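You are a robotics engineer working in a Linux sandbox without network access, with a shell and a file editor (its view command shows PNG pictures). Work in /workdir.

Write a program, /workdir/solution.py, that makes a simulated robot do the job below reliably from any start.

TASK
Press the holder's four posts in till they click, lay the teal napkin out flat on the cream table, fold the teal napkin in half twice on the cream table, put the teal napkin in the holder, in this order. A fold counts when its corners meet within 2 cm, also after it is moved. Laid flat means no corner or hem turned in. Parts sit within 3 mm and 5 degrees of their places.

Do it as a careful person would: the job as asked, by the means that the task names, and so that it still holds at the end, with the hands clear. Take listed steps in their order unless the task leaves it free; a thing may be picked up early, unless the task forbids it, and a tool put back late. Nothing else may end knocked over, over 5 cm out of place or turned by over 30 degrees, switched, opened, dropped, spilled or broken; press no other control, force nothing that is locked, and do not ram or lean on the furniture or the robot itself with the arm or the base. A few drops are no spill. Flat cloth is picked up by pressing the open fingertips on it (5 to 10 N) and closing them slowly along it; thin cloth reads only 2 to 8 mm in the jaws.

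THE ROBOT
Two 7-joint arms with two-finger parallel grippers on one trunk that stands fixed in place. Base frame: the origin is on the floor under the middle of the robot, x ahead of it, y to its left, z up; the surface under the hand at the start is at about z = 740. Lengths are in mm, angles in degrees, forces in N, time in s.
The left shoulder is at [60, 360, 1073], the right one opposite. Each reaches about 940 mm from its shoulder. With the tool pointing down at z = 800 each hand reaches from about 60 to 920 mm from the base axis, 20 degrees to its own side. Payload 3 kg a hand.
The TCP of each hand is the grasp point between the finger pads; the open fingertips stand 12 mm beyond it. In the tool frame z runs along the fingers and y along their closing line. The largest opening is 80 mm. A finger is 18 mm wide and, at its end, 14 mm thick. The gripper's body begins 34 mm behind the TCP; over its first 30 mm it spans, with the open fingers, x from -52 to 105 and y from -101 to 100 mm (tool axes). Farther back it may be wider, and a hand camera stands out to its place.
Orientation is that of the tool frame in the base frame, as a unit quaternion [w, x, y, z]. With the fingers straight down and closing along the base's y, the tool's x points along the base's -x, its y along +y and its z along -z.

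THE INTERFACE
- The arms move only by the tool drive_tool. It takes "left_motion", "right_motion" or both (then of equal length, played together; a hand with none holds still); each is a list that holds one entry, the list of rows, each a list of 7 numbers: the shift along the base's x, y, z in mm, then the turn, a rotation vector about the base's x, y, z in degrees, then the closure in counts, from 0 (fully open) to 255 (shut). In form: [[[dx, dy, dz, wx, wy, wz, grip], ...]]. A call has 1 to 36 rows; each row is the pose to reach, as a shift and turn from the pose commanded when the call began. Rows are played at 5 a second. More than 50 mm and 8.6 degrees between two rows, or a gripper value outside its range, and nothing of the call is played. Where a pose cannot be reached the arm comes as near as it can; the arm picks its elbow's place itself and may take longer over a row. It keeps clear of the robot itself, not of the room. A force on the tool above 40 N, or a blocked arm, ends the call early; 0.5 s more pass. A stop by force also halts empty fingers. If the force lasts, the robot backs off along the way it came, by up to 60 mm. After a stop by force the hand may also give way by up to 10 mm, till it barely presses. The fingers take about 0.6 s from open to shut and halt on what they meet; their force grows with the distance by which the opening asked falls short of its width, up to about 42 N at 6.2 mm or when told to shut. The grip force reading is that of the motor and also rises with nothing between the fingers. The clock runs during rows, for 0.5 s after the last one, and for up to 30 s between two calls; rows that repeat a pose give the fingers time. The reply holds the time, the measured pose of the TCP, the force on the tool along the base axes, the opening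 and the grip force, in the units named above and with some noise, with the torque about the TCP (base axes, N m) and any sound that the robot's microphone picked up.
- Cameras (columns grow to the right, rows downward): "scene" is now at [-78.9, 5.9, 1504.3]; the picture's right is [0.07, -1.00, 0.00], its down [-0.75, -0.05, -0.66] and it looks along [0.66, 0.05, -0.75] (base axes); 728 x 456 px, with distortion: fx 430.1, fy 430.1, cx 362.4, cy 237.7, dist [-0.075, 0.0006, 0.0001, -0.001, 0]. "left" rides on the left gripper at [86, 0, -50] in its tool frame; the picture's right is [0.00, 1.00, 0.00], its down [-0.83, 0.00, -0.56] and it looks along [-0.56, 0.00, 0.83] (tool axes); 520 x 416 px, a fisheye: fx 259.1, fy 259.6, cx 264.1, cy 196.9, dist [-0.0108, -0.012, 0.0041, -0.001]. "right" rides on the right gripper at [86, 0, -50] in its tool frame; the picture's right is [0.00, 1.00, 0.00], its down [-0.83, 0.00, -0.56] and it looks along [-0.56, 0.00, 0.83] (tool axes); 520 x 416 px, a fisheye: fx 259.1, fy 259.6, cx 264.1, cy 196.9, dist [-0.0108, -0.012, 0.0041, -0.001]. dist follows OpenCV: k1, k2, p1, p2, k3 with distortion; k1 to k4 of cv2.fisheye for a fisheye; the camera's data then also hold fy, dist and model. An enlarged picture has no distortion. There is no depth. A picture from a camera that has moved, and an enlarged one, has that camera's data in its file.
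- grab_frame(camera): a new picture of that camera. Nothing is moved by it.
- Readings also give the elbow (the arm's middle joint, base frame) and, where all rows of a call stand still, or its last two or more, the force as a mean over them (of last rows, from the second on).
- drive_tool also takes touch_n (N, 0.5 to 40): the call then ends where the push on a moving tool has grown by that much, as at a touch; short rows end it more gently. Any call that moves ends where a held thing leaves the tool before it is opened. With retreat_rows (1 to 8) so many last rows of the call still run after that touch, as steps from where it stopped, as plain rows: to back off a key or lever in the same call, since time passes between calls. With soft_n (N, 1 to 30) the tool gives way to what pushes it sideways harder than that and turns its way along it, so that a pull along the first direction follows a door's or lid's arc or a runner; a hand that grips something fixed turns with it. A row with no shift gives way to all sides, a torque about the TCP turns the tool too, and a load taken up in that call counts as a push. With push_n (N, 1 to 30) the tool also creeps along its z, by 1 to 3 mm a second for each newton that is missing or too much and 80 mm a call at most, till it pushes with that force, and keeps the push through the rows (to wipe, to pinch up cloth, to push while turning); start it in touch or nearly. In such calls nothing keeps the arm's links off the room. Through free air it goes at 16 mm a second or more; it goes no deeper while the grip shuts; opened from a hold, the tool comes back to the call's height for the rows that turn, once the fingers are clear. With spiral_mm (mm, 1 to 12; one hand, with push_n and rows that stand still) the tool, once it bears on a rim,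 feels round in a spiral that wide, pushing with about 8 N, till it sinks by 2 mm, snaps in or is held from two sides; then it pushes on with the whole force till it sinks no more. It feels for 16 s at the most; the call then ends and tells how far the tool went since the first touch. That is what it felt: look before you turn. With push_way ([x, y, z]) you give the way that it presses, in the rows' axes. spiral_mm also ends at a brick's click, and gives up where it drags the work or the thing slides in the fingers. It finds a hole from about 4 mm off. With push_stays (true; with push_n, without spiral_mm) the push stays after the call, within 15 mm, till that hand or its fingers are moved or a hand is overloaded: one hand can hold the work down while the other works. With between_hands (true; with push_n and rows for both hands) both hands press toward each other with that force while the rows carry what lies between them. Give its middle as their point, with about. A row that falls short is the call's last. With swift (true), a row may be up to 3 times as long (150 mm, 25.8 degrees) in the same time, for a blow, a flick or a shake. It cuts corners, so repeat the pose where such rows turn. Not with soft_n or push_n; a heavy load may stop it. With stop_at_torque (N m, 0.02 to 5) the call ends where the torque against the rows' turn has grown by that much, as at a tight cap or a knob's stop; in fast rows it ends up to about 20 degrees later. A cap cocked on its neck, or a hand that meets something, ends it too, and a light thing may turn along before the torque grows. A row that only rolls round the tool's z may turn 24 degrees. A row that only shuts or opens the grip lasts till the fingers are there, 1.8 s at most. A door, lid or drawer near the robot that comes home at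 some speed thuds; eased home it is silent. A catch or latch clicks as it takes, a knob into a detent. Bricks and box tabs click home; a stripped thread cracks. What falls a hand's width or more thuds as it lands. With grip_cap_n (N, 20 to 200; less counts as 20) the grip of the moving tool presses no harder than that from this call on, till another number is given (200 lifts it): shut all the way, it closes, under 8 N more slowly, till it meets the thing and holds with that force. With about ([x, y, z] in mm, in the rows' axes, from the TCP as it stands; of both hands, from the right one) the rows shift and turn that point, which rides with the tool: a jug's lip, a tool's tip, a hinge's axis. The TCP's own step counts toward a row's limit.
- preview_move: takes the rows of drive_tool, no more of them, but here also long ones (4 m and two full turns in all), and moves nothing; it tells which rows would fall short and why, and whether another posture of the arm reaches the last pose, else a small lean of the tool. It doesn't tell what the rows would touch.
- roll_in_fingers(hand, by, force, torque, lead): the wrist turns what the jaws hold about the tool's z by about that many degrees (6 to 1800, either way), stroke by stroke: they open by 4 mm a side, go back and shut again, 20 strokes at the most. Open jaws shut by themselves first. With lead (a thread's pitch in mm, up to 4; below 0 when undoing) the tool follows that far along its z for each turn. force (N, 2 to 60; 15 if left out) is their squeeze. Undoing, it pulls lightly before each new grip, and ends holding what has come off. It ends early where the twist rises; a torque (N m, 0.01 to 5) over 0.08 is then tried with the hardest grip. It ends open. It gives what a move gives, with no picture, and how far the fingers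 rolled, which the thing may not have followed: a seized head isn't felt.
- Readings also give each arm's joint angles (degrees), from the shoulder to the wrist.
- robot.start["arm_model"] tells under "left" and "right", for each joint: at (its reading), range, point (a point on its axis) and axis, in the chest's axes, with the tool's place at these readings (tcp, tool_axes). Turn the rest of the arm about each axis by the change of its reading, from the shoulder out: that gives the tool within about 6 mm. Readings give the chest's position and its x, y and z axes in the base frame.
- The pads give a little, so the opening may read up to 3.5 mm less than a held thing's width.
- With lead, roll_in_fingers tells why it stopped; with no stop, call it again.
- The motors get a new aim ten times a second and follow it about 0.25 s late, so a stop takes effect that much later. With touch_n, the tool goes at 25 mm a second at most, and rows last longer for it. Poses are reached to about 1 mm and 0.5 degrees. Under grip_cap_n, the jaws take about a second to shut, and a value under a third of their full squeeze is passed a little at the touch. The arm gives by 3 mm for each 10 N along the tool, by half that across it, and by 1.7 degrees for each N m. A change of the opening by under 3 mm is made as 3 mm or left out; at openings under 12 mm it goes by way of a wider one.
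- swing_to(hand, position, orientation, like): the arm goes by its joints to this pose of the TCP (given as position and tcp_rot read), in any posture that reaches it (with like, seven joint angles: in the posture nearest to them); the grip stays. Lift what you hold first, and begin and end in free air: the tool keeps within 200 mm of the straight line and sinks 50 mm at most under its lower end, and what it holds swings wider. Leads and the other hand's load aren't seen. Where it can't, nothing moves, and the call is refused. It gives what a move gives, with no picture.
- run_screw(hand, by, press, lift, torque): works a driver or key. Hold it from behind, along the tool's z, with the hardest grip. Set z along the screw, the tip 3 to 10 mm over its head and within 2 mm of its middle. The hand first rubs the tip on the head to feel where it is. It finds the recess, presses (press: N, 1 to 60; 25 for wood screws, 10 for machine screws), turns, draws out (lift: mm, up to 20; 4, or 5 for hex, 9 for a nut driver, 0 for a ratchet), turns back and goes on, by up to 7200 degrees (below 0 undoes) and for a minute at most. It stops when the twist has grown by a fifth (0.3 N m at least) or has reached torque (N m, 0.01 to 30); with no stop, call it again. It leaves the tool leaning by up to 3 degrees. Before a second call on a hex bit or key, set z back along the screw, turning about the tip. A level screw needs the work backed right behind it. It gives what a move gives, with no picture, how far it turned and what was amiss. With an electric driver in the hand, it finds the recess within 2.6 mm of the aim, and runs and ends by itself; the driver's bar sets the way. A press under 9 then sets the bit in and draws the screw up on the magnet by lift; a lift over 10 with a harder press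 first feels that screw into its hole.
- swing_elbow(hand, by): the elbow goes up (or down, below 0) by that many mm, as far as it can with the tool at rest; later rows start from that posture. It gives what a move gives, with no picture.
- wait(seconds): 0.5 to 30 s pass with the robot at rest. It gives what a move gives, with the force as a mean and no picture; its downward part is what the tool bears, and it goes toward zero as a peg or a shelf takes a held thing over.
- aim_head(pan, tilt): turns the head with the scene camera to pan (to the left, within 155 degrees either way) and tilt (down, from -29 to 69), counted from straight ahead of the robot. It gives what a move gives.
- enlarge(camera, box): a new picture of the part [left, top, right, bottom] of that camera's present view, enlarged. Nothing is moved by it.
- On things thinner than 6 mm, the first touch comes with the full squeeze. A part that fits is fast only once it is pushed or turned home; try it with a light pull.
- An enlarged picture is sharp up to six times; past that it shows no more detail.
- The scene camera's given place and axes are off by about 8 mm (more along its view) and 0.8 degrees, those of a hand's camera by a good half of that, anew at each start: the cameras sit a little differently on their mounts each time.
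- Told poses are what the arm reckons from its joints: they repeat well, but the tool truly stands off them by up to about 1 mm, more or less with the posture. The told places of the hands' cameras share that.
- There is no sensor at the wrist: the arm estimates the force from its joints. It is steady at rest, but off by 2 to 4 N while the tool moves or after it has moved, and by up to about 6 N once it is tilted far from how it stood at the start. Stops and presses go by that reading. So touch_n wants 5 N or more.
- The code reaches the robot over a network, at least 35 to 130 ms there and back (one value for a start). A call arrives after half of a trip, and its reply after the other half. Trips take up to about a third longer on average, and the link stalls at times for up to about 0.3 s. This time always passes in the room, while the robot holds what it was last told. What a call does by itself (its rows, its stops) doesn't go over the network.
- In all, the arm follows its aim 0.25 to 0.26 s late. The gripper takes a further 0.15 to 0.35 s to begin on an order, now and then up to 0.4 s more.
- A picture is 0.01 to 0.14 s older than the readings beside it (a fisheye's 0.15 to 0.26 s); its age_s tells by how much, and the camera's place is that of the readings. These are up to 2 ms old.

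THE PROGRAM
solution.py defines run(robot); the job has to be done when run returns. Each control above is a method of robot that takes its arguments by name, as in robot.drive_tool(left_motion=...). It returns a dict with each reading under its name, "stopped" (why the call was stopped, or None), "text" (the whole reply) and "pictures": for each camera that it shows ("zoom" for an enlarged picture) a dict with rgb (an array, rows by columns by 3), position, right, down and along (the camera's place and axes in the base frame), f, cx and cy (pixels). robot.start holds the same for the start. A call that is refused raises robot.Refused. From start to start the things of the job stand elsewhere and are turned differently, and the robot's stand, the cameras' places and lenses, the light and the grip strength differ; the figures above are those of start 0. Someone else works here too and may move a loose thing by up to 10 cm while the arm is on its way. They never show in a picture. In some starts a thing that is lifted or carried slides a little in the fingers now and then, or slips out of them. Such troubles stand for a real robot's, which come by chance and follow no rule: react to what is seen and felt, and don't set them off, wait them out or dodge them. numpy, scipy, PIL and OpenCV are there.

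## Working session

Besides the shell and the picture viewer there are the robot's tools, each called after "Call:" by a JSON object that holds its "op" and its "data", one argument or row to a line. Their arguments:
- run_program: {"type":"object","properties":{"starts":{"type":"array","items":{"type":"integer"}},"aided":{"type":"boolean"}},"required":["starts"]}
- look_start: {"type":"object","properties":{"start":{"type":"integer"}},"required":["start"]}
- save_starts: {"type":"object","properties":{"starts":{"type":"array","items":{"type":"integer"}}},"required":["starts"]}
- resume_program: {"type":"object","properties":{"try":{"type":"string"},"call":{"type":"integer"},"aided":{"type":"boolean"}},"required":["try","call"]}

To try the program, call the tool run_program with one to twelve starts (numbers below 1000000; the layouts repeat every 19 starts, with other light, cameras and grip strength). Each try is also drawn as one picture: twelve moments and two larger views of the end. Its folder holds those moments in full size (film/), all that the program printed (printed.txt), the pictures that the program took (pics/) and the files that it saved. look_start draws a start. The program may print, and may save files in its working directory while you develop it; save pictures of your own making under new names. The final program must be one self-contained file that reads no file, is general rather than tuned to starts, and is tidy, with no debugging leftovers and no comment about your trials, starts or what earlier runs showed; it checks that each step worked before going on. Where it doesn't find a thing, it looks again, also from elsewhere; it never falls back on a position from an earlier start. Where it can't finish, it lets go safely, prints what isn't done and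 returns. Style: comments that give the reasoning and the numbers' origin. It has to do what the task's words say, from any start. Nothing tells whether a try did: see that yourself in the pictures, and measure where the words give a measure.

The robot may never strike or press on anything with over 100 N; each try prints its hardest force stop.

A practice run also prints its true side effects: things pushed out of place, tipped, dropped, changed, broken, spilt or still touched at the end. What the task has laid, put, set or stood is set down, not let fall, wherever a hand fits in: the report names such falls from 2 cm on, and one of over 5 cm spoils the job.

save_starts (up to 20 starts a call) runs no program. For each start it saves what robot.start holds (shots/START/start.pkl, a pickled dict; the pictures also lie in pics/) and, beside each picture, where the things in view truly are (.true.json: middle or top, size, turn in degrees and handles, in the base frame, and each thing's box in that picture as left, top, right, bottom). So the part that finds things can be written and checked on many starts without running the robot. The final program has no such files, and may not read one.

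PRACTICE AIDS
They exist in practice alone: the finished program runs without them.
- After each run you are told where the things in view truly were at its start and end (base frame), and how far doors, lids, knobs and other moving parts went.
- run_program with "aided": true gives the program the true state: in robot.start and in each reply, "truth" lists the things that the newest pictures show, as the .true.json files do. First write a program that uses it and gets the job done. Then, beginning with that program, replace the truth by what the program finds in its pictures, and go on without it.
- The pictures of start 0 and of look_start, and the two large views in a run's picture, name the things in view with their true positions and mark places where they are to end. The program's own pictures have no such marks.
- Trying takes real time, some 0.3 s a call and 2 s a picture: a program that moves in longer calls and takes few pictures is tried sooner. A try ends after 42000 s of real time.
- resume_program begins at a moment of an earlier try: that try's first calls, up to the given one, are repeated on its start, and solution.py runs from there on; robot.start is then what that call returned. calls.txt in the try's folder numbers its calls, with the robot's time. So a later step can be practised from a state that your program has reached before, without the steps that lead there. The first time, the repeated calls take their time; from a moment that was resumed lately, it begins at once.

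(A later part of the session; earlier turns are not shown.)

```bash
cd /workdir; cat src/e_shape.py; cat src/z26.py; cat src/z30.py
```

```text
# ---- Making out the napkin ----

NAPKIN = 372.0      # its side; pale lines part it into four by four cells
CELL = 84.0         # the teal of a cell
LINE = 9.0          # the pale line on two sides of each cell; so two hems have a pale border and two have none


class Tip:
    """A point of the outline: its place, the way out from it, its opening angle, and how far round it lies."""

    def __init__(self, place, out, opening, along):
        self.place, self.out, self.opening, self.along = place, out, opening, along
        self.true = False   # whether it is one of the napkin's own corners
        self.blunt = False  # whether a close look has shown it to be turned in
    def __repr__(self): return f"{'C' if self.true else 't'}{self.place.astype(int)}"  # DEV


def teal_in(view, cream, grid):
    """Which points of a grid the view shows as teal: over about half of the napkin's own tint."""
    tint = view.sample(grid, tints(view, cream))[..., 0] * seen(view, grid)
    return tint < (min(-0.15, 0.45 * np.median(tint[tint < -0.15])) if np.any(tint < -0.15) else -0.15)


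class Outline:
    """The napkin as one view shows it, taken to lie at one height."""

    def __init__(self, view, cream, table, level=TABLE_Z + 2):
        chart = self.chart = Chart(table, np.array([360.0, 510.0]), 1.5)
        self.view, self.cream, self.level = view, cream, level
        self.teal = teal_in(view, cream, chart.grid(level)) & chart.mask(placed(rectangle(*TABLE_SIZE), table))
        # Closing by 14 mm bridges the pale lines.
        size = 2 * round(7 / chart.step) + 1
        whole = cv2.morphologyEx(self.teal.astype(np.uint8), cv2.MORPH_CLOSE,
                                 cv2.getStructuringElement(cv2.MORPH_ELLIPSE, (size, size)))
        contours = cv2.findContours(whole, cv2.RETR_EXTERNAL, cv2.CHAIN_APPROX_NONE)[0]
        contour = max(contours, key=cv2.contourArea, default=np.zeros((1, 1, 2), np.int32))
        self.area = cv2.contourArea(contour) * chart.step ** 2
        self.found = self.area > CELL ** 2
        if self.found:
            points = ndimage.gaussian_filter1d(chart.places(contour[:, 0]), 1.0, axis=0, mode="wrap")
            way = np.r_[0, np.cumsum(np.linalg.norm(np.roll(points, -1, 0) - points, axis=1))]
            marks = np.arange(0, way[-1], 2.0)
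            self.points = np.transpose([np.interp(marks, way[:-1], column, period=way[-1]) for column in points.T])
            self.mask, self.girth = chart.mask(self.points), way[-1]
            self.middle = chart.places(np.argwhere(self.mask).mean(0)[::-1])
            self.tips = self.find_tips()
            self.mark_corners()
            middle, sides, angle = cv2.minAreaRect(self.points.astype(np.float32))
            self.box = np.array([*middle, wrap(angle + 90 * (sides[0] < sides[1]), 180)])    # along its length
            self.length, self.width = max(sides), min(sides)
            self.fill = self.area / np.prod(sides)

    def find_tips(self):
        """The outline's points, judged over 40 mm to each side."""
        back, ahead = np.roll(self.points, 20, 0) - self.points, np.roll(self.points, -20, 0) - self.points
        back, ahead = (v / np.linalg.norm(v, axis=1, keepdims=True) for v in (back, ahead))
        turn = np.degrees(np.arctan2(ahead[:, 0] * back[:, 1] - ahead[:, 1] * back[:, 0], np.sum(ahead * back, 1)))
        opening = (turn * np.sign(cv2.contourArea(self.points.astype(np.float32), True))) % 360
        sharp = (opening == ndimage.minimum_filter1d(opening, 25, mode="wrap")) & (opening < 150)
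        return [Tip(self.points[i], unit(-back[i] - ahead[i]), opening[i], 2.0 * i) for i in np.flatnonzero(sharp)]

    def mark_corners(self):
        """A true corner is the tip of a whole cell; a fold cuts its cells short."""
        labels, count = ndimage.label(ndimage.binary_erosion(self.teal & self.mask))
        # The sixteenth largest patch as a share of a cell; the erosion takes 0.07 off it.
        self.least_cell = np.sort(np.r_[np.zeros(16), np.bincount(labels.ravel())[1:]])[-16] * (self.chart.step / CELL) ** 2
        for label in range(1, count + 1):
            cell = self.chart.places(np.argwhere(labels == label)[:, ::-1]).astype(np.float32)
            if not 0.55 < len(cell) * (self.chart.step / CELL) ** 2 < 1.25:
                continue
            box = cv2.minAreaRect(cell)
            fill = len(cell) * self.chart.step ** 2 / np.prod(box[1])
            if fill < 0.72 or min(box[1]) < 0.7 * CELL or max(box[1]) > 1.2 * CELL:
                continue
            for tip in self.tips:
                for vertex in cv2.boxPoints(box):
                    out = unit(vertex - box[0])
                    if dist(vertex, tip.place) < 17 and tip.opening < 120 and out @ tip.out > 0.9:
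                        tip.true, tip.out = True, out

    def corners(self):
        """The tips that lie outermost along the four diagonals of its box, each with that diagonal."""
        ways = [heading(self.box[2] + turn) for turn in (45, 135, 225, 315)]
        return [(max(self.tips, key=lambda tip: tip.place @ out), out) for out in ways]

    def depth(self, place):
        """How far inside the outline a place lies."""
        return cv2.pointPolygonTest(self.points.astype(np.float32), (float(place[0]), float(place[1])), True)

    def side(self, angle):
        """The way out from the box's side that faces nearest to that angle, and how far out that side lies."""
        turn = 90 * round((angle - self.box[2]) / 90)
        return heading(self.box[2] + turn), (self.width if turn % 180 else self.length) / 2

    def bordered_way(self, along):
        """Of a direction and its opposite, the one whose hem has the pale border: darker and bluer than the table."""
        image = tints(self.view, self.cream, 0.5)
        own = (self.points - self.box[:2]) @ np.array([along, left_of(along)]).T

        def paleness(sign):
            hem = self.points[(sign * own[:, 0] > np.max(sign * own[:, 0]) - 25)
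                              & (np.abs(own[:, 1]) < np.abs(own[:, 1]).max() - 30)]
            lines = hem[:, None] + sign * np.array([3, 5, 7, 15, 18, 21])[:, None] * along
            t = self.view.sample(np.dstack([lines, np.full(lines.shape[:2], self.level)]), image)
            return np.median(np.sum((t[:, :3] - t[:, 3:])[..., [0, 2]], axis=(1, 2)))

        log("  border", round(paleness(1) / 3, 2), round(paleness(-1) / 3, 2))  # DEV
        return min((1, -1), key=paleness) * along

    def shift_to(self, view, cream, place):
        """How far a closer view puts the cloth round that place from here, and how well the two then agree."""
        patch, wide = Chart(place, 90.0, 1.5), Chart(place, 111.0, 1.5)
        grid = patch.grid(self.level)
        close = (teal_in(view, cream, grid) - 0.5) * seen(view, grid)
        cells = self.chart.cells(wide.grid(0)).astype(np.float32)
        own = cv2.remap(self.teal.astype(np.float32), cells[..., 0], cells[..., 1], cv2.INTER_LINEAR) - 0.5
        _, best, _, cell = cv2.minMaxLoc(cv2.matchTemplate(own, close.astype(np.float32), cv2.TM_CCORR))
        return patch.origin - wide.places(cell), best / max(np.sum(close ** 2), 1.0)


def find_corner(view, cream, place, out):
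    """The cloth's outermost point near a place, pale border included, and its width 6 mm behind that; or None.

    An open corner is 14 to 27 mm wide there, one that is turned in 30 and more.
    """
    steps = np.arange(-70.0, 70.1, 0.5)
    grid = place + steps[:, None, None] * out + steps[:, None] * left_of(out)
    grid = np.dstack([grid, np.full(grid.shape[:2], TABLE_Z + 2)])
    teal, visible = teal_in(view, cream, grid), seen(view, grid)
    tint, gap = view.sample(grid, tints(view, cream))[..., 0], ndimage.distance_transform_edt(~teal) * 0.5
    table = (gap > 16) & (gap < 30) & visible
    if not (teal.any() and table.any()):
        return None
    # The border is bluer than the table by 0.06 and more.
    cloth = ndimage.binary_opening((tint < np.median(tint[table]) - 0.04) & (gap < 14) & visible, iterations=3)
    end = max(np.flatnonzero(cloth.sum(1) > 2), default=0)
    if not 12 <= end < len(steps) - 1:
        return None
    return grid[end - 6][cloth[end - 6]].mean(0)[:2] + 3 * out, cloth[end - 12].sum() * 0.5


def tint_across(view, cream, place, across):
    """The red/green tint on a line of 60 mm through a place on the cloth: (steps along it, tints)."""
    steps = np.arange(-30.0, 30.1, 0.5)
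    grid = place + steps[:, None] * across + np.arange(-8.0, 8.1, 2.0)[:, None, None] * left_of(across)
    grid = np.dstack([grid, np.full(grid.shape[:2], TABLE_Z + 4)])
    return steps, np.median(view.sample(grid, tints(view, cream))[..., 0], axis=0)


def find_line(view, cream, place, across):
    """The middle of the pale line that runs by a place, square to `across`; or None."""
    steps, tint = tint_across(view, cream, place, across)
    teal, peak = np.median(tint), ndimage.uniform_filter1d(tint, 12).argmax()
    pale = ndimage.label(tint > (teal + tint[peak]) / 2)[0]
    line = steps[pale == pale[peak]]
    log("  line", round(teal, 2), round(tint[peak], 2), line.min(), line.max())  # DEV
    if tint[peak] - teal < 0.12 or not 0.4 * LINE < np.ptp(line) < 1.8 * LINE:
        return None
    return place + line.mean() * across


def find_edge(view, cream, place, out):
    """Where the teal ends near a place, going that way out; or None."""
    steps, tint = tint_across(view, cream, place, out)
    teal = steps[tint < min(-0.15, 0.45 * tint.min())]
    return place + teal.max() * out if len(teal) and teal.max() < steps[-1] else None
def tc(n,cam='left'):
    n.rig.look(cam); C=corners(n.rig)
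    if C is None: n.rig.look('scene'); C=corners(n.rig)
    return C
def kp(n,tag):
    for h in n.hands.pinches: keep(n.room,tag,n.rig.look(h),h); SAVED[-1]['poses']={k:(p.p,p.yaw,p.lean) for k,p in n.hands.poses().items()}
    return corners(n.rig)
def arc(hold,hem,angle,L,foot,degs,less=10):
    c=(L+foot)/2; R=c-foot-less
    return [hold.poses(hem+(c+R*math.cos(a))*heading(angle),TOUCH_Z+R*math.sin(a)+4,angle) for a in np.radians(degs)]
def s_way(hold,hem,angle,L,foot,near):
    ahead=heading(angle); c=(L+foot)/2
    for lead in (170,140,110,80,50):
        start=hem-lead*ahead
        if start[0]>NEAREST_X and hold.poses(start,TOUCH_Z+L+35,angle): break
    marks=[(-lead,L+10),(15,L-55),(c+8,L-c-8)]
    return hold.lift_way(start,TOUCH_Z+L+35,angle)+[hold.poses(hem+s*ahead,TOUCH_Z+z,angle) for s,z in marks]+arc(hold,hem,angle,L,foot,[102,119,135,150,165],28)
def errs(tag,C,pairs,angle):
    F=np.array([at(heading(angle),0),at(heading(angle+90),0),UP])
    log('ERR',tag,[(F@(C[i]-C[j])).round().astype(int).tolist() for i,j in pairs],'max',round(max(dist(p,q) for p in C for q in C)))
def fold1(n,hem,angle,foot=5.,inset=4.,iron=4,over=8.,rim=8.):
    H,rig=n.hands,n.rig; C=tc(n,'scene')[:,:2]; s=np.argsort(C[:,0]); N=sorted(s[:2],key=lambda k:-C[k,1]); Fa=sorted(s[2:],key=lambda k:-C[k,1])
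    a=unit(C[N[0]]-C[N[1]]); ah=-left_of(a); jaws=44.; L=374-inset
    P={h:Pinch(C[k]+inset*ah-SIDE[h]*(jaws/2+foot)*a,angle_of(ah),jaws,-SIDE[h]*jaws/2*a) for h,k in zip(HANDS,N)}
    route=lambda hold:s_way(hold,hem,angle,L,inset,n.near)
    poses=H.plan(P,route); log('FOLD1',foot,inset,iron,'t',rig.now['time_s'])
    if poses is None or not H.hover(P,poses): log('no plan',poses); return None
    kp(n,'fhover')
    if not H.pinch(poses): H.let_go(); return None
    H.carry(route(Hold(H.poses()))[:5],180); H.draw_taut(Hold(H.poses()).gap+20,4.)
    H.carry(route(Hold(H.poses()))[5:-3],140); hold=Hold(H.poses())
    for tag,degs in (('arc',[140,152,164]),('over',None)):
        C=kp(n,tag); A,B=C[Fa][:,:2]; a=unit(A-B); ah=-left_of(a); new=(A+B)/2
        log(' ',tag,'corr',np.array([(new-hem)@ah,(new-hem)@a]).round(),round(angle_of(ah),1),'gap',round(hold.gap),H.poses()); hem=new
        if degs: H.carry(arc(hold,hem,angle_of(ah),L,inset+rim,degs),120)
    mid=hem+(inset+rim)*ah
    H.carry([hold.poses(mid+2*ah,TOUCH_Z+30,angle_of(ah)),hold.poses(mid,TOUCH_Z+8,angle_of(ah))],50)
    pairs=list(zip(N,Fa)); errs('down',kp(n,'down'),pairs,angle)
    sw={h:SIDE[h]*(jaws+over)/2*a for h in HANDS}
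    H.press(iron,HANDS); H.work_jaws(jaws+over,sw,8,push_n=iron,push_way=STRAIGHT_DOWN); H.shift(40*UP,speed=60); H.shift(60*UP)
    errs('after',kp(n,'after'),pairs,angle)
    n.see('fold'); return pairs
def strip_pairs(C):
    k=int(np.argmin(C[:,1])); d=np.linalg.norm(C-C[k],axis=1); s=np.argsort(d)
    return list(s[2:]),list(s[:2])
def fold2(n,middle,angle=0.,jaws=64.,inset=9.,cin=14.,push=9,off=0.):
    H,rig=n.hands,n.rig; o=n.see('s1'); C=tc(n,'scene'); free,held=strip_pairs(C[:,:2])
    u=unit((C[free].mean(0)-C[held].mean(0))[:2]); a=left_of(u); low=[max(p,key=lambda k:C[k,:2]@a) for p in (held,free)]
    A=C[low][:,:2].mean(0); A=A+(C[:,:2].mean(0)-A)@u*u+off*u; W=np.max((A-o.points)@a)
    P={h:Pinch(c,angle_of(a),jaws,push=push,tilts=(15,8,0)) for h,c in (('right',A-inset*a),('left',A-(W-cin)*a))}
    route=lambda hold:sum(n.lay_way(hold,middle+73*heading(angle),angle,NAPKIN/2-5,FOLD_HANG),[])
    poses=H.plan(P,route); log('FOLD2',jaws,inset,push,'W',W,'t',rig.now['time_s'])
    if poses is None or not H.hover(P,poses): log('no plan',poses,P['left'].place,P['right'].place,{h:H.stances(h,p) for h,p in P.items()}); return None
    rel=lambda C,an:[(np.array([at(heading(an),0),at(heading(an+90),0),UP])@(c-rig.pose('left').p)).astype(int).tolist() for c in C[held+free]]
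    kp(n,'fhover'); log(' before',rel(C,angle_of(u))); held_=H.pinch(poses); C=kp(n,'held'); log(' held',rel(C,angle_of(u)))
    if not held_: H.let_go(); return None
    way=route(Hold(H.poses())); H.carry(way[:5],120,rest=4); C=kp(n,'hang')
    log(' hang',[rig.width(h) for h in HANDS],rel(C,angle))
    H.carry(way[5:],110); log(' down',rel(kp(n,'down'),angle))
    H.let_go(dict.fromkeys(HANDS,jaws/2*heading(angle)))
    errs('after',kp(n,'after'),[(held[0],free[0]),(held[1],free[0]),(free[1],free[0])],angle)
    n.see('fold'); return True
def run(robot):
    room=Room(robot); restore(room); n=Napkin(room); rig=room.rig; n.see('s0')
    pairs=fold1(n,np.array([500.,room.lane]),0.)
    if pairs: fold2(n,np.array([590.,165.]))
def tc(n,cam='left'):
    n.rig.look(cam); C=corners(n.rig)
    if C is None: n.rig.look('scene'); C=corners(n.rig)
    return C
def kp(n,tag):
    for h in n.hands.pinches: keep(n.room,tag,n.rig.look(h),h); SAVED[-1]['poses']={k:(p.p,p.yaw,p.lean) for k,p in n.hands.poses().items()}
    return corners(n.rig)
def arc(hold,hem,angle,L,foot,degs,less=10):
    c=(L+foot)/2; R=c-foot-less
    return [hold.poses(hem+(c+R*math.cos(a))*heading(angle),TOUCH_Z+R*math.sin(a)+4,angle) for a in np.radians(degs)]
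def s_way(hold,hem,angle,L,foot,near):
    ahead=heading(angle); c=(L+foot)/2
    for lead in (170,140,110,80,50):
        start=hem-lead*ahead
        if start[0]>NEAREST_X and hold.poses(start,TOUCH_Z+L+35,angle): break
    marks=[(-lead,L+10),(15,L-55),(c+8,L-c-8)]
    return hold.lift_way(start,TOUCH_Z+L+35,angle)+[hold.poses(hem+s*ahead,TOUCH_Z+z,angle) for s,z in marks]+arc(hold,hem,angle,L,foot,[102,119,135,150,165],28)
def errs(tag,C,pairs,angle):
    F=np.array([at(heading(angle),0),at(heading(angle+90),0),UP])
    log('ERR',tag,[(F@(C[i]-C[j])).round().astype(int).tolist() for i,j in pairs],'max',round(max(dist(p,q) for p in C for q in C)))
def fold1(n,hem,angle,foot=5.,inset=4.,iron=4,over=8.,rim=8.):
    H,rig=n.hands,n.rig; C=tc(n,'scene')[:,:2]; s=np.argsort(C[:,0]); N=sorted(s[:2],key=lambda k:-C[k,1]); Fa=sorted(s[2:],key=lambda k:-C[k,1])
    a=unit(C[N[0]]-C[N[1]]); ah=-left_of(a); jaws=44.; L=374-inset
    P={h:Pinch(C[k]+inset*ah-SIDE[h]*(jaws/2+foot)*a,angle_of(ah),jaws,-SIDE[h]*jaws/2*a) for h,k in zip(HANDS,N)}
    route=lambda hold:s_way(hold,hem,angle,L,inset,n.near)
    poses=H.plan(P,route); log('FOLD1',foot,inset,iron,'t',rig.now['time_s'])
    if poses is None or not H.hover(P,poses): log('no plan',poses); return None
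    kp(n,'fhover')
    if not H.pinch(poses): H.let_go(); return None
    H.carry(route(Hold(H.poses()))[:5],180); H.draw_taut(Hold(H.poses()).gap+20,4.)
    H.carry(route(Hold(H.poses()))[5:-3],140); hold=Hold(H.poses())
    for tag,degs in (('arc',[140,152,164]),('over',None)):
        C=kp(n,tag); A,B=C[Fa][:,:2]; a=unit(A-B); ah=-left_of(a); new=(A+B)/2
        log(' ',tag,'corr',np.array([(new-hem)@ah,(new-hem)@a]).round(),round(angle_of(ah),1),'gap',round(hold.gap),H.poses()); hem=new
        if degs: H.carry(arc(hold,hem,angle_of(ah),L,inset+rim,degs),120)
    mid=hem+(inset+rim)*ah
    H.carry([hold.poses(mid+2*ah,TOUCH_Z+30,angle_of(ah)),hold.poses(mid,TOUCH_Z+8,angle_of(ah))],50)
    pairs=list(zip(N,Fa)); errs('down',kp(n,'down'),pairs,angle)
    sw={h:SIDE[h]*(jaws+over)/2*a for h in HANDS}
    H.press(iron,HANDS); H.work_jaws(jaws+over,sw,8,push_n=iron,push_way=STRAIGHT_DOWN); H.shift(40*UP,speed=60); H.shift(60*UP)
    errs('after',kp(n,'after'),pairs,angle)
    n.see('fold'); return pairs
def strip_pairs(C):
    k=int(np.argmin(C[:,1])); d=np.linalg.norm(C-C[k],axis=1); s=np.argsort(d)
    return list(s[2:]),list(s[:2])
def fold2(n,middle,angle=0.,jaws=64.,inset=9.,cin=14.,push=9,off=0.):
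    H,rig=n.hands,n.rig; o=n.see('s1'); C=tc(n,'scene'); free,held=strip_pairs(C[:,:2])
    u=unit((C[free].mean(0)-C[held].mean(0))[:2]); a=left_of(u); low=[max(p,key=lambda k:C[k,:2]@a) for p in (held,free)]
    A=C[low][:,:2].mean(0); A=A+(C[:,:2].mean(0)-A)@u*u+off*u; W=np.max((A-o.points)@a)
    P={h:Pinch(c,angle_of(a),jaws,push=push,tilts=(15,8,0)) for h,c in (('right',A-inset*a),('left',A-(W-cin)*a))}
    route=lambda hold:sum(n.lay_way(hold,middle+73*heading(angle),angle,NAPKIN/2-5,FOLD_HANG),[])
    poses=H.plan(P,route); log('FOLD2',jaws,inset,push,'W',W,'t',rig.now['time_s'])
    if poses is None or not H.hover(P,poses): log('no plan',poses,P['left'].place,P['right'].place,{h:H.stances(h,p) for h,p in P.items()}); return None
    rel=lambda C,an:[(np.array([at(heading(an),0),at(heading(an+90),0),UP])@(c-rig.pose('left').p)).astype(int).tolist() for c in C[held+free]]
    kp(n,'fhover'); log(' before',rel(C,angle_of(u))); held_=H.pinch(poses); C=kp(n,'held'); log(' held',rel(C,angle_of(u)))
    if not held_: H.let_go(); return None
    way=route(Hold(H.poses())); H.carry(way[:5],120,rest=4); C=kp(n,'hang')
    log(' hang',[rig.width(h) for h in HANDS],rel(C,angle))
    H.carry(way[5:],110); log(' down',rel(kp(n,'down'),angle))
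    H.let_go(dict.fromkeys(HANDS,jaws/2*heading(angle)))
    errs('after',kp(n,'after'),[(held[0],free[0]),(held[1],free[0]),(free[1],free[0])],angle)
    n.see('fold'); return True
def smooth(n,inset=32.,push=4):
    H,rig=n.hands,n.rig; o=n.see('s1'); C=tc(n,'scene')[:,:2]; s=np.argsort(-C[:,1]); ends=dict(zip(HANDS,(C[s[:2]],C[s[2:]])))
    a=unit(ends['left'].mean(0)-ends['right'].mean(0)); ah=-left_of(a)
    P={h:Pinch(e[np.argmax(e@ah)]-SIDE[h]*inset*a+17*ah,angle_of(ah)+90,0.,push=push,tilts=(0,-15)) for h,e in ends.items()}
    poses=H.plan(P,lambda hold:[hold.poses(hold.middle+125*ah,TOUCH_Z,hold.angle)])
    if poses is None or not H.hover(P,poses): log('no plan',{h:H.stances(h,p) for h,p in P.items()}); return
    for d in (0,85):
        H.descend({h:p.moved(at(d*ah,10)) for h,p in poses.items()},0.); H.press(push,HANDS)
        H.work_jaws(80.,dict.fromkeys(HANDS,40*ah),12,push_n=push,push_way=STRAIGHT_DOWN); H.shift(25*UP,speed=80)
    H.shift(80*UP); kp(n,'smooth')
def run(robot):
    room=Room(robot); restore(room); room.in_block=[1,2,3]; n=Napkin(room); rig=room.rig
    smooth(n)
    fold2(n,np.array([590.,110.]))
```

View /workdir/v/a.png

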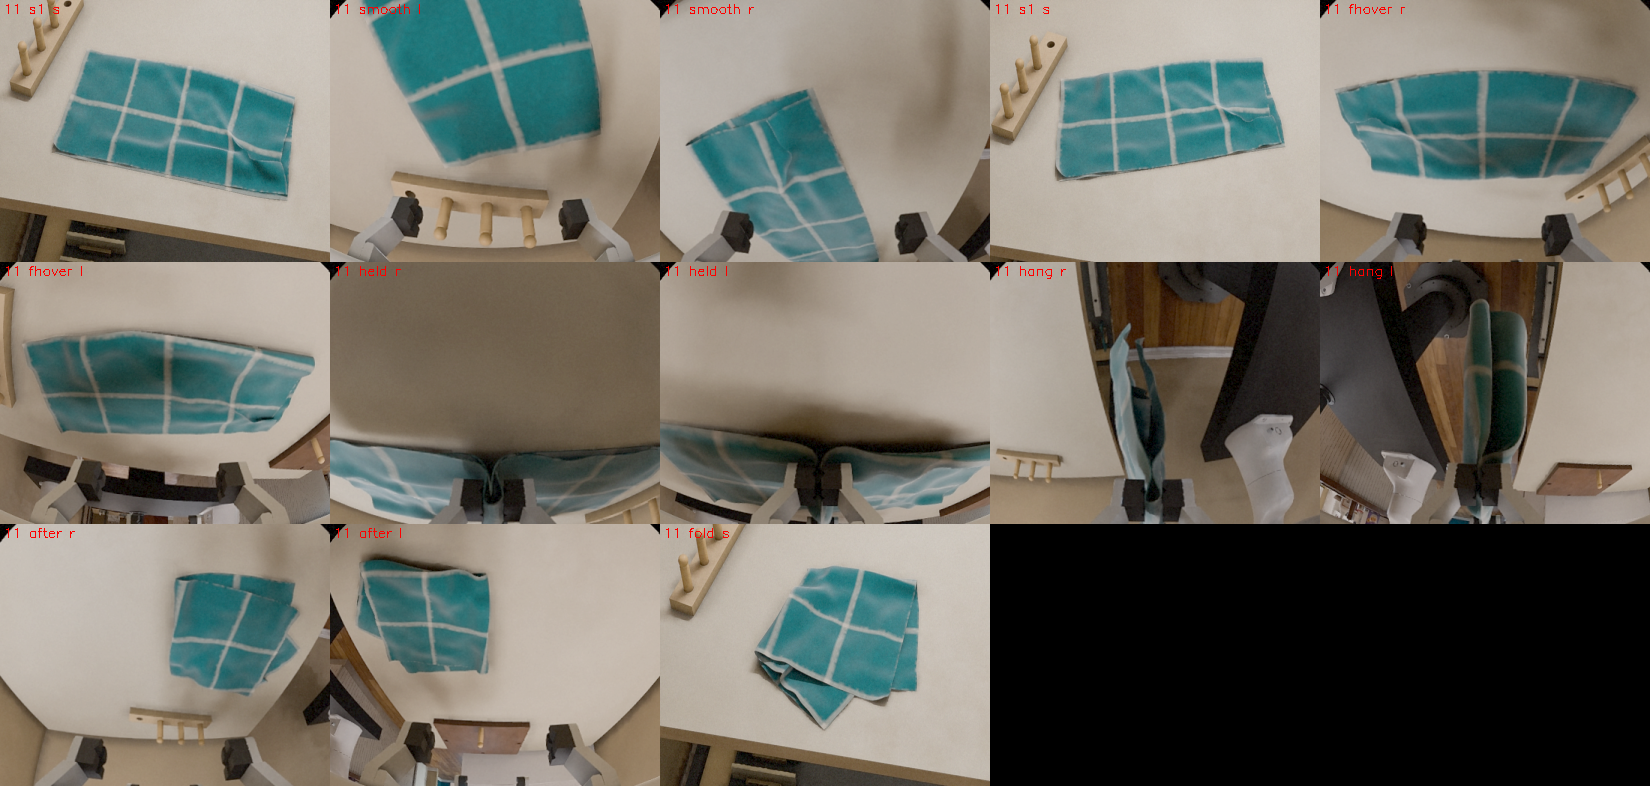

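```bash
cd /workdir; ls runs/070_start11 runs/064_start11; cat runs/064_start11/log.txt; cat runs/070_start11/log.txt; cat runs/060_start11/log.txt; cat /tmp/seq.py /tmp/crop.py; nproc; free -g; python3 -c "import mujoco; print(mujoco.__version__)"; pip list 2>/dev/null | head -50
```

```text
runs/064_start11:
calls.txt
film
film.png
log.txt
pics
printed.txt
seen.pkl
solution.py
state.pkl

runs/070_start11:
calls.txt
film
film.png
log.txt
pics
printed.txt
seen.pkl
solution.py
state.pkl
SEE s1 [584. 100.  87.] 367 181 fill 0.938 cell 0.0 area 62 C 2 | open 0.5 top 760 hems 13 372 7 376 diag 375 374 z [741 752 744 741] t 396
FOLD2 64.0 9.0 9 W 187.79635663737082 t 396.2
 before [[-187, 173, -148], [-186, 167, -145], [185, 167, -137], [188, 174, -148]]
  pinch <[497.  109.2 753.9] yaw -3 lean [15.  -0.7]> <[661.6 102.  753.9] yaw -183 lean [-15.    0.7]> off [0.7 1.  2.2] [ 0.4 -0.6  1.1] F [10.4  9.4] w [8.8, 2.5] t 417.4
 held [[-164, 180, -24], [-155, 186, -23], [161, 159, -13], [167, 164, -24]]
 hang [2.5, 3.0] [[4, -166, -188], [-4, -188, -167], [-19, -159, -174], [0, -153, -190]]
 down [[-169, -165, -21], [-140, -193, -21], [-159, -158, -8], [-172, -153, -21]]
ERR after [[-10, -7, -13], [19, -35, -13], [-13, 5, -13]] max 51
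SEE fold [604. 158.  87.] 212 199 fill 0.862 cell 0.0 area 36 C 2 | open 0.28 top 759 hems 19 42 40 12 diag 51 18 z [741 754 741 741] t 440
SEE s1 [584. 100.  87.] 367 181 fill 0.938 cell 0.0 area 62 C 2 | open 0.5 top 760 hems 13 372 7 376 diag 375 374 z [741 752 744 741] t 396
SEE s1 [673. 109. -72.] 373 183 fill 0.914 cell 0.0 area 63 C 2 | open 0.48 top 756 hems 14 367 7 373 diag 368 372 z [741 753 744 741] t 435
FOLD2 64.0 9.0 9 W 184.51031720978455 t 434.6
 before [[-187, 169, -149], [-182, 165, -146], [183, 163, -137], [185, 171, -149]]
  pinch <[590.3  92.  753.9] yaw 18 lean [14.3  4.5]> <[744.3 140.7 753.9] yaw -162 lean [-14.3  -4.5]> off [0.5 1.1 2.5] [ 1.  -0.7  1.1] F [7.5 8.2] w [10.0, 3.2] t 460.4
 held [[-164, 170, -23], [-150, 177, -22], [158, 160, -11], [165, 163, -23]]
 hang [3.2, 8.8] [[28, -66, -228], [3, -174, -166], [-11, -148, -179], [9, -71, -229]]
 down [[-215, -68, -19], [-146, -186, -19], [-168, -144, -9], [-217, -64, -19]]
ERR after [[-48, 77, -10], [21, -43, -10], [-50, 80, -10]] max 142
SEE fold [582. 125.   2.] 234 234 fill 0.734 cell 0.0 area 40 C 0 | open 0.31 top 765 hems 95 49 138 4 diag 142 91 z [741 751 741 741] t 483
SEE s0 [665.  76.   0.] 379 363 fill 0.937 cell 0.74 area 129 C 3 | open 0.97 top 755 hems 369 370 364 352 diag 525 504 z [742 752 741 741] t 350
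FOLD1 5.0 4.0 4 t 349.5
  pinch <[479.1 236.  752. ] yaw 0 lean [0. 0.]> <[479.9 -80.  752. ] yaw 0 lean [0. 0.]> off [ 0.8 -0.1  1.4] [-0.  -0.1  2. ] F [7.3 7.8] w [2.2, 1.8] t 365.1
  arc corr [-12.  24.] -2.2 gap 290 {'left': <[611.4 231.7 891.4] yaw -0 lean [-0.1 -0.2]>, 'right': <[611.9 -58.5 892.6] yaw 0 lean [ 0.  -0.1]>}
  over corr [0. 0.] -2.2 gap 290 {'left': <[523.8 254.9 803.2] yaw -2 lean [0.3 0.1]>, 'right': <[512.  -35.2 802.4] yaw -2 lean [-0.1 -0.1]>}
ERR down [[5, -26, 3], [9, 28, 1]] max 372
ERR after [[7, -3, 11], [6, 1, 3]] max 376
SEE fold [585. 101.  87.] 367 181 fill 0.939 cell 0.0 area 62 C 2 | open 0.5 top 760 hems 13 372 7 376 diag 375 374 z [741 752 744 741] t 396
SEE s1 [584. 100.  87.] 367 181 fill 0.939 cell 0.0 area 62 C 2 | open 0.5 top 760 hems 13 372 7 376 diag 375 374 z [741 752 744 741] t 396
FOLD2 64.0 9.0 9 W 187.86972385049435 t 396.2
no plan None [661.7 102. ] [497.  109.2] {'right': [(19.956563686607137, <[497.  109.2 753.9] yaw -3 lean [15.  -0.7]>), (28.043436313392867, <[497.  109.2 753.9] yaw 177 lean [-15.    0.7]>)], 'left': [(17.06848751220688, <[661.7 102.  753.9] yaw -3 lean [15.  -0.7]>), (30.931512487793125, <[661.7 102.  753.9] yaw -183 lean [-15.    0.7]>)]}
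import sys,pickle,cv2,numpy as np
# usage: seq.py run tags(comma) cols scale [from..to]  : pictures in order of taking
run,tags,cols,sc=sys.argv[1],sys.argv[2].split(','),int(sys.argv[3]),float(sys.argv[4]); out=[]
for r in run.split(','):
  D=[d for d in pickle.load(open(f'/workdir/runs/{r}/seen.pkl','rb')) if d['tag'] in tags]
  if len(sys.argv)>5:
    a,b=sys.argv[5].split('..'); D=D[int(a):int(b)+1]
  for d in D:
    im=d['picture']['rgb'][...,::-1]
    if d['camera']!='scene': im=im[:350,40:480]
    im=cv2.resize(im,(int(440*sc),int(350*sc)),interpolation=cv2.INTER_AREA)
    im=np.clip(255*(im/255.)**.6,0,255).astype(np.uint8)
    cv2.putText(im,f"{r.split('start')[1]} {d['tag']} {d['camera'][0]}",(3,13),0,.45,(0,0,255),1); out.append(im)
while len(out)%cols: out.append(out[0]*0)
cv2.imwrite('/workdir/v/a.png',np.vstack([np.hstack(out[k:k+cols]) for k in range(0,len(out),cols)]))
import sys,pickle,cv2,numpy as np
# usage: crop.py cols scale x0,y0,x1,y1 run:tag:cam[:i] ...
cols,sc=int(sys.argv[1]),float(sys.argv[2]); x0,y0,x1,y1=map(int,sys.argv[3].split(',')); out=[]
for a in sys.argv[4:]:
    run,tags,cam,*i=a.split(':')
    for tag in tags.split(','):
        D=[d for d in pickle.load(open(f'/workdir/runs/{run}/seen.pkl','rb')) if d['tag']==tag and d['camera'][0] in cam]
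        for d in ([D[int(k)] for k in i[0].split(',')] if i else D):
            im=d['picture']['rgb'][y0:y1,x0:x1,::-1]; im=cv2.resize(im,None,fx=sc,fy=sc,interpolation=cv2.INTER_AREA if sc<1 else cv2.INTER_CUBIC)
            im=np.clip(255*(im/255.)**.6,0,255).astype(np.uint8)
            cv2.putText(im,f"{run[:3]}.{run.split('start')[1]} {tag} {d['camera'][0]}",(3,13),0,.45,(0,0,255),1); out.append(im)
while len(out)%cols: out.append(out[0]*0)
cv2.imwrite('/workdir/v/a.png',np.vstack([np.hstack(out[k:k+cols]) for k in range(0,len(out),cols)]))
2
               total        used        free      shared  buff/cache   available
Mem:               3           0           3           0           0           3
Swap:              0           0           0
3.10.0
```

```bash
cd /workdir; grep -h "SEE s0" runs/05[25]_*/log.txt | grep -E "open (0\.9[5-9]|1\.0)" | sed 's/.*| //' | awk '{print}' | head -70; for r in 056 057 058 059; do echo $r; cat runs/${r}_start11/log.txt | cut -c1-200; done
```

```text
open 0.98 top 760 hems 369 367 343 365 diag 519 503 z [741 742 741 741] t 803
open 0.99 top 749 hems 370 370 366 365 diag 524 516 z [741 742 741 741] t 883
open 0.96 top 759 hems 369 351 358 353 diag 511 501 z [741 741 741 741] t 1145
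open 0.96 top 759 hems 370 351 358 353 diag 511 502 z [741 741 741 741] t 1192
open 0.98 top 752 hems 359 363 370 368 diag 518 514 z [741 741 741 742] t 1230
open 0.99 top 748 hems 373 364 370 370 diag 523 521 z [741 741 741 742] t 1313
open 0.98 top 754 hems 368 367 357 369 diag 523 511 z [741 742 741 743] t 2006
open 0.99 top 749 hems 370 365 370 368 diag 525 516 z [741 743 741 744] t 2090
open 0.98 top 755 hems 374 351 370 370 diag 524 512 z [741 741 741 750] t 2390
open 0.99 top 749 hems 372 370 370 371 diag 527 521 z [741 741 741 749] t 2469
open 0.97 top 751 hems 368 362 364 367 diag 520 513 z [741 741 741 744] t 2821
open 0.98 top 749 hems 368 371 363 367 diag 523 516 z [741 741 741 744] t 2905
open 0.97 top 750 hems 335 331 368 371 diag 521 471 z [741 741 741 741] t 833
open 0.97 top 750 hems 335 332 371 372 diag 524 471 z [741 741 741 741] t 895
open 0.95 top 761 hems 340 335 317 360 diag 520 432 z [741 741 741 741] t 938
open 0.97 top 753 hems 338 335 317 356 diag 524 423 z [741 741 741 741] t 1002
open 0.96 top 759 hems 356 352 353 363 diag 516 491 z [749 759 749 741] t 1567
open 0.97 top 759 hems 357 355 367 362 diag 520 498 z [745 759 746 743] t 1648
open 0.97 top 755 hems 338 349 375 372 diag 520 492 z [741 741 752 741] t 1771
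open 0.99 top 748 hems 353 351 374 371 diag 525 499 z [741 741 748 741] t 1855
open 0.96 top 759 hems 356 352 314 359 diag 523 451 z [741 741 743 741] t 1898
open 0.98 top 749 hems 357 353 323 347 diag 525 446 z [741 741 745 742] t 1980
open 0.96 top 755 hems 353 350 374 369 diag 515 507 z [741 750 741 748] t 2196
open 0.99 top 752 hems 366 357 373 370 diag 522 514 z [741 751 741 746] t 2265
open 0.99 top 755 hems 369 362 358 368 diag 522 509 z [741 755 741 741] t 2304
open 1.0 top 754 hems 370 363 373 367 diag 525 517 z [741 754 741 743] t 2389
open 0.95 top 762 hems 340 331 330 346 diag 496 455 z [749 741 743 740] t 2956
open 0.95 top 758 hems 334 347 367 318 diag 478 487 z [750 758 741 754] t 3192
open 0.95 top 758 hems 334 348 370 320 diag 479 490 z [750 758 741 747] t 3240
open 0.96 top 758 hems 353 356 339 364 diag 505 493 z [749 758 744 748] t 3287
open 0.97 top 758 hems 359 359 365 367 diag 519 505 z [743 758 741 747] t 3372
open 0.96 top 758 hems 356 359 355 344 diag 512 487 z [741 753 741 741] t 3791
open 0.98 top 750 hems 363 364 373 361 diag 517 516 z [741 750 741 746] t 3876
open 0.95 top 763 hems 363 358 337 329 diag 514 465 z [749 745 741 763] t 4686
open 0.96 top 764 hems 362 367 353 352 diag 520 493 z [745 745 741 764] t 4769
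open 0.97 top 749 hems 348 356 360 356 diag 521 482 z [741 741 746 741] t 5106
open 0.95 top 758 hems 363 341 333 340 diag 493 480 z [744 747 756 755] t 5419
open 0.96 top 755 hems 365 360 350 355 diag 511 500 z [743 748 749 755] t 5503
open 0.98 top 754 hems 368 352 369 374 diag 523 511 z [741 747 741 741] t 1059
open 0.98 top 754 hems 368 356 368 375 diag 526 511 z [741 747 741 741] t 1119
open 0.99 top 752 hems 365 370 368 359 diag 521 513 z [741 748 742 741] t 1156
open 0.99 top 748 hems 364 370 368 373 diag 526 517 z [741 747 741 742] t 1239
open 0.95 top 754 hems 344 330 364 369 diag 512 482 z [741 746 741 741] t 1697
open 0.97 top 751 hems 355 348 367 367 diag 519 498 z [741 746 741 741] t 1784
open 0.98 top 756 hems 365 363 360 366 diag 522 506 z [749 741 744 749] t 2175
open 0.99 top 750 hems 366 364 371 366 diag 526 511 z [746 741 743 750] t 2258
open 0.96 top 755 hems 366 360 349 355 diag 518 493 z [741 755 741 741] t 676
open 0.96 top 754 hems 368 362 349 355 diag 518 496 z [741 751 741 741] t 720
open 0.96 top 752 hems 358 369 364 367 diag 521 510 z [741 741 741 748] t 758
open 0.97 top 749 hems 371 370 367 366 diag 525 517 z [741 743 741 747] t 842
open 0.95 top 758 hems 357 319 343 350 diag 505 461 z [747 748 747 747] t 1081
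open 0.95 top 758 hems 359 319 343 351 diag 508 461 z [743 748 747 747] t 1103
open 0.97 top 758 hems 365 340 350 346 diag 508 482 z [741 757 746 747] t 1263
open 0.97 top 758 hems 369 346 350 346 diag 510 488 z [741 754 746 747] t 1308
open 0.98 top 752 hems 358 364 360 363 diag 515 507 z [741 742 744 748] t 1346
open 0.99 top 748 hems 371 363 362 364 diag 519 513 z [741 747 744 747] t 1430
open 0.97 top 755 hems 374 367 342 354 diag 523 492 z [741 741 741 741] t 1553
open 0.98 top 748 hems 375 366 371 366 diag 526 519 z [741 741 741 741] t 1625
open 0.96 top 757 hems 356 340 368 360 diag 514 493 z [749 741 741 750] t 1991
open 0.97 top 757 hems 357 347 368 362 diag 520 493 z [744 741 741 749] t 2058
open 0.98 top 757 hems 371 376 372 351 diag 523 516 z [741 741 741 741] t 2282
open 0.98 top 754 hems 371 376 370 361 diag 523 522 z [741 741 741 741] t 2350
open 0.97 top 752 hems 370 357 370 374 diag 523 517 z [741 741 741 741] t 2390
open 0.98 top 747 hems 369 369 368 375 diag 525 522 z [741 741 741 741] t 2464
open 0.97 top 756 hems 364 341 363 361 diag 517 493 z [741 741 741 745] t 2928
open 0.97 top 756 hems 364 341 364 365 diag 517 496 z [741 741 741 746] t 2980
open 0.97 top 757 hems 367 371 343 351 diag 521 491 z [741 741 741 745] t 3018
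open 0.96 top 753 hems 365 370 351 357 diag 524 496 z [731 741 741 745] t 3092
open 0.99 top 762 hems 369 357 358 360 diag 525 495 z [741 741 741 762] t 3131
open 1.0 top 756 hems 369 367 364 367 diag 527 511 z [741 741 741 756] t 3222
056
SEE s0 [665.  76.   0.] 379 363 fill 0.937 cell 0.72 area 129 C 3 | open 0.97 top 755 hems 369 370 364 352 diag 525 504 z [742 752 741 741] t 350
FOLD1 5.0 4.0 4 t 349.5
  pinch <[479.1 236.  752. ] yaw 0 lean [0. 0.]> <[479.9 -80.  752. ] yaw 0 lean [0. 0.]> off [0.  0.4 1.5] [-0.4 -1.1  1.9] F [6.9 6. ] w [2.0, 1.8] t 363.6
  over [[529, 299, 741], [495, 244, 785], [494, -61, 778], [511, -70, 741]] corr [34. 28.] -2.8 gap 291
ERR down [[-3, -25, 1], [1, 26, 1]] max 370
ERR after [[-4, -3, 7], [-9, 4, 0]] max 378
ERR stroked [[-12, -3, 9], [-16, 6, 0]] max 376
SEE fold [601. 101.  86.] 371 182 fill 0.948 cell 0.0 area 64 C 0 | open 0.46 top 756 hems 15 367 17 376 diag 371 372 z [741 750 741 741] t 405
FOLD2 93.0 56.0 5.0 4 t 404.6
  pinch <[595.1 -76.5 752. ] yaw 87 lean [0. 0.]> off [1.2 0.9 2.5] F [10.1] w [10.8] t 421.7
 hang 10.0 [[4, -1, -430], [38, 51, -363], [-2, -24, -107], [3, -71, -218]]
  over [[-80, -13, -75], [39, 67, -66], [48, -12, -60], [107, -69, -50]] corr [ -8. -65.]
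ERR down [[0, -88, 5], [67, -140, 12], [-123, -84, -1]] max 199
ERR after [[-8, -88, 2], [60, -143, 13], [-125, -67, 1]] max 200
SEE fold [547.  67.  -7.] 237 172 fill 0.711 cell 0.0 area 29 C 1 | open 0.25 top 778 hems 142 88 88 200 diag 119 156 z [742 741 743 754] t 449
057
SEE s0 [665.  76.   0.] 379 363 fill 0.936 cell 0.74 area 129 C 3 | open 0.97 top 755 hems 369 370 364 352 diag 525 504 z [742 752 741 741] t 350
FOLD1 5.0 4.0 4 t 349.5
  pinch <[479.1 236.  752. ] yaw 0 lean [0. 0.]> <[479.9 -80.  752. ] yaw 0 lean [0. 0.]> off [0.3 0.3 1.4] [0.2 0.8 1.8] F [6.5 7.2] w [2.0, 1.8] t 366.6
  over [[795, 225, 741], [722, 224, 784], [484, 27, 773], [499, 4, 741]] corr [ 52. -14.] -53.3 gap 290
ERR down [[-4, -27, 3], [2, 27, 1]] max 371
ERR after [[-6, -3, 9], [-1, 3, 1]] max 377
SEE fold [697.  55.  35.] 382 159 fill 0.918 cell 0.0 area 56 C 0 | open 0.42 top 762 hems 11 371 4 377 diag 374 375 z [741 750 742 741] t 396
SEE s1 [697.  55.  35.] 382 159 fill 0.918 cell 0.0 area 56 C 0 | open 0.42 top 762 hems 11 371 4 377 diag 374 375 z [741 750 742 741] t 396
      preview left hand would fall short: row 4 (row 4: the arm would meet the other arm; short by 17.0 mm and 0.0 degrees; another posture of the arm reaches the last pose)
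FOLD2 72.0 10.0 12.0 12 4 t 396.2
no plan None [540.2  24. ] [ 633.5 -103.5] {'left': [(1.8821964924498318, <[540.2  24.  752. ] yaw -54 lean [ 0. -0.]>)], 'right': [(7.789790877081984, <[ 633.5 -103.5  752. ] yaw -54 lean [ 0. -0.]>)
058
SEE s0 [665.  76.   0.] 379 363 fill 0.937 cell 0.74 area 129 C 3 | open 0.97 top 755 hems 369 370 364 352 diag 525 504 z [742 752 741 741] t 350
FOLD1 5.0 4.0 4 t 349.5
  pinch <[479.1 236.  752. ] yaw 0 lean [0. 0.]> <[479.9 -80.  752. ] yaw 0 lean [0. 0.]> off [0.7 0.3 1.4] [ 0.7 -0.1  2. ] F [7.5 5.7] w [2.0, 1.8] t 365.0
  arc corr [23. 19.] -30.6 gap 290 {'left': <[723.8 190.6 914.9] yaw -30 lean [ 0.1 -0.1]>, 'right': <[578.3 -60.3 914.2] yaw -30 lean [-0.2 -0.3]>}
  over corr [0. 0.] -30.6 gap 290 {'left': <[678.6 238.9 804.6] yaw -30 lean [-0.1  0.3]>, 'right': <[530.7 -11.2 805.3] yaw -30 lean [0.  0.1]>}
ERR down [[5, -25, 3], [0, 28, 1]] max 371
ERR after [[4, -8, 13], [-1, 0, 2]] max 376
SEE fold [664.  75.  59.] 368 174 fill 0.921 cell 0.0 area 59 C 2 | open 0.47 top 760 hems 16 368 2 376 diag 376 368 z [741 754 743 741] t 393
SEE s1 [664.  76.  59.] 368 174 fill 0.922 cell 0.0 area 59 C 2 | open 0.47 top 760 hems 16 368 2 376 diag 376 368 z [741 754 743 741] t 393
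FOLD2 34.0 42.35752558993473 10.0 9 t 392.7
  pinch <[508.7 -33.3 753.1] yaw -30 lean [ 6.9 -4. ]> <[ 641.3 -111.   753.9] yaw 150 lean [-12.9   7.6]> off [ 0.4 -0.3  1.9] [0.6 1.4 1.1] F [ 8.3 10.2] w [1.8, 2.0] t 408.8
 held [[-34, 3, -23], [0, 7, -2]]
 hang [1.8, 2.0] [[-7, -93, -386], [31, 30, -347], [0, 7, -3], [19, -181, -155]]
  arc corr [-94. -59.] [[-227, -134, -174], [-166, 38, -155], [0, 8, -3], [2, -191, -137]]
  over corr [-1.  1.] [[-55, -74, -78], [7, 96, -59], [0, 8, -3], [138, -149, -44]]
ERR down [[127, -248, 11], [-17, -88, 16], [-68, -169, -16]] max 279
ERR after [[129, -247, 10], [-22, -83, 11], [-71, -166, -13]] max 279
SEE fold [531. 121.  88.] 248 204 fill 0.78 cell 0.0 area 39 C 1 | open 0.31 top 772 hems 181 87 223 217 diag 99 279 z [728 741 752 751] t 434
059
SEE s0 [665.  76.   0.] 379 363 fill 0.937 cell 0.74 area 129 C 3 | open 0.97 top 755 hems 369 370 364 352 diag 525 504 z [742 752 741 741] t 350
FOLD1 5.0 4.0 4 t 349.5
  pinch <[479.1 236.  752. ] yaw 0 lean [0. 0.]> <[479.9 -80.  752. ] yaw 0 lean [0. 0.]> off [0.7 0.3 1.6] [ 0.3 -0.4  1.9] F [7.1 7.3] w [2.0, 2.2] t 365.0
  arc corr [24. 25.] -34.9 gap 290 {'left': <[731.2 186.3 892.1] yaw -30 lean [-0.1  0. ]>, 'right': <[586.  -65.1 891.7] yaw -30 lean [0.4 0.1]>}
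  over corr [0. 0.] -34.9 gap 290 {'left': <[702.4 226.5 802. ] yaw -35 lean [0.1 0.1]>, 'right': <[537.  -11.4 803.6] yaw -34 lean [-0.3 -0. ]>}
ERR down [[5, -24, 4], [10, 27, 1]] max 370
ERR after [[30, -1, 12], [6, 2, 1]] max 373
SEE fold [667.  84.  58.] 383 178 fill 0.927 cell 0.0 area 63 C 3 | open 0.51 top 766 hems 32 370 6 372 diag 369 373 z [741 753 742 741] t 396
SEE s1 [667.  84.  58.] 383 178 fill 0.927 cell 0.0 area 63 C 3 | open 0.51 top 766 hems 32 370 6 372 diag 369 373 z [741 753 742 741] t 396
FOLD2 64.0 9.0 9 W 190.39074535780298 t 396.0
no plan None [590.4 124.6] [728.8  30.5] {'left': [(9.029748493589386, <[590.4 124.6 753.1] yaw -34 lean [ 6.6 -4.5]>), (34.02974849358939, <[590.4 124.6 753.9] yaw -214 lean [-12.4   8.4]>)], 'right'
```

```bash
cd /workdir; python3 - <<'E'
import pickle,cv2,numpy as np,glob
out=[]
for r in sorted(glob.glob('runs/055_*')):
    try: D=[d for d in pickle.load(open(r+'/seen.pkl','rb')) if d['camera']=='scene' and d['truth'] and d['truth']['lies_open']>0.94]
    except Exception as e: print(r,e); continue
    if not D: continue
    d=max(D,key=lambda d:d['truth']['lies_open'])
    im=d['picture']['rgb'][...,::-1]; im=cv2.resize(im,(480,380),interpolation=cv2.INTER_AREA)
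    im=np.clip(255*(im/255.)**.6,0,255).astype(np.uint8)
    C=np.array(d['truth']['own_corners'])
    cv2.putText(im,f"{r[-7:]} {d['truth']['lies_open']} d {np.linalg.norm(C[0]-C[2]):.0f} {np.linalg.norm(C[1]-C[3]):.0f}",(3,13),0,.5,(0,0,255),1); out.append(im)
out=out[:9]
while len(out)%3: out.append(out[0]*0)
cv2.imwrite('v/a.png',np.vstack([np.hstack(out[k:k+3]) for k in range(0,len(out),3)]))
E
```

```text
(no output)
```

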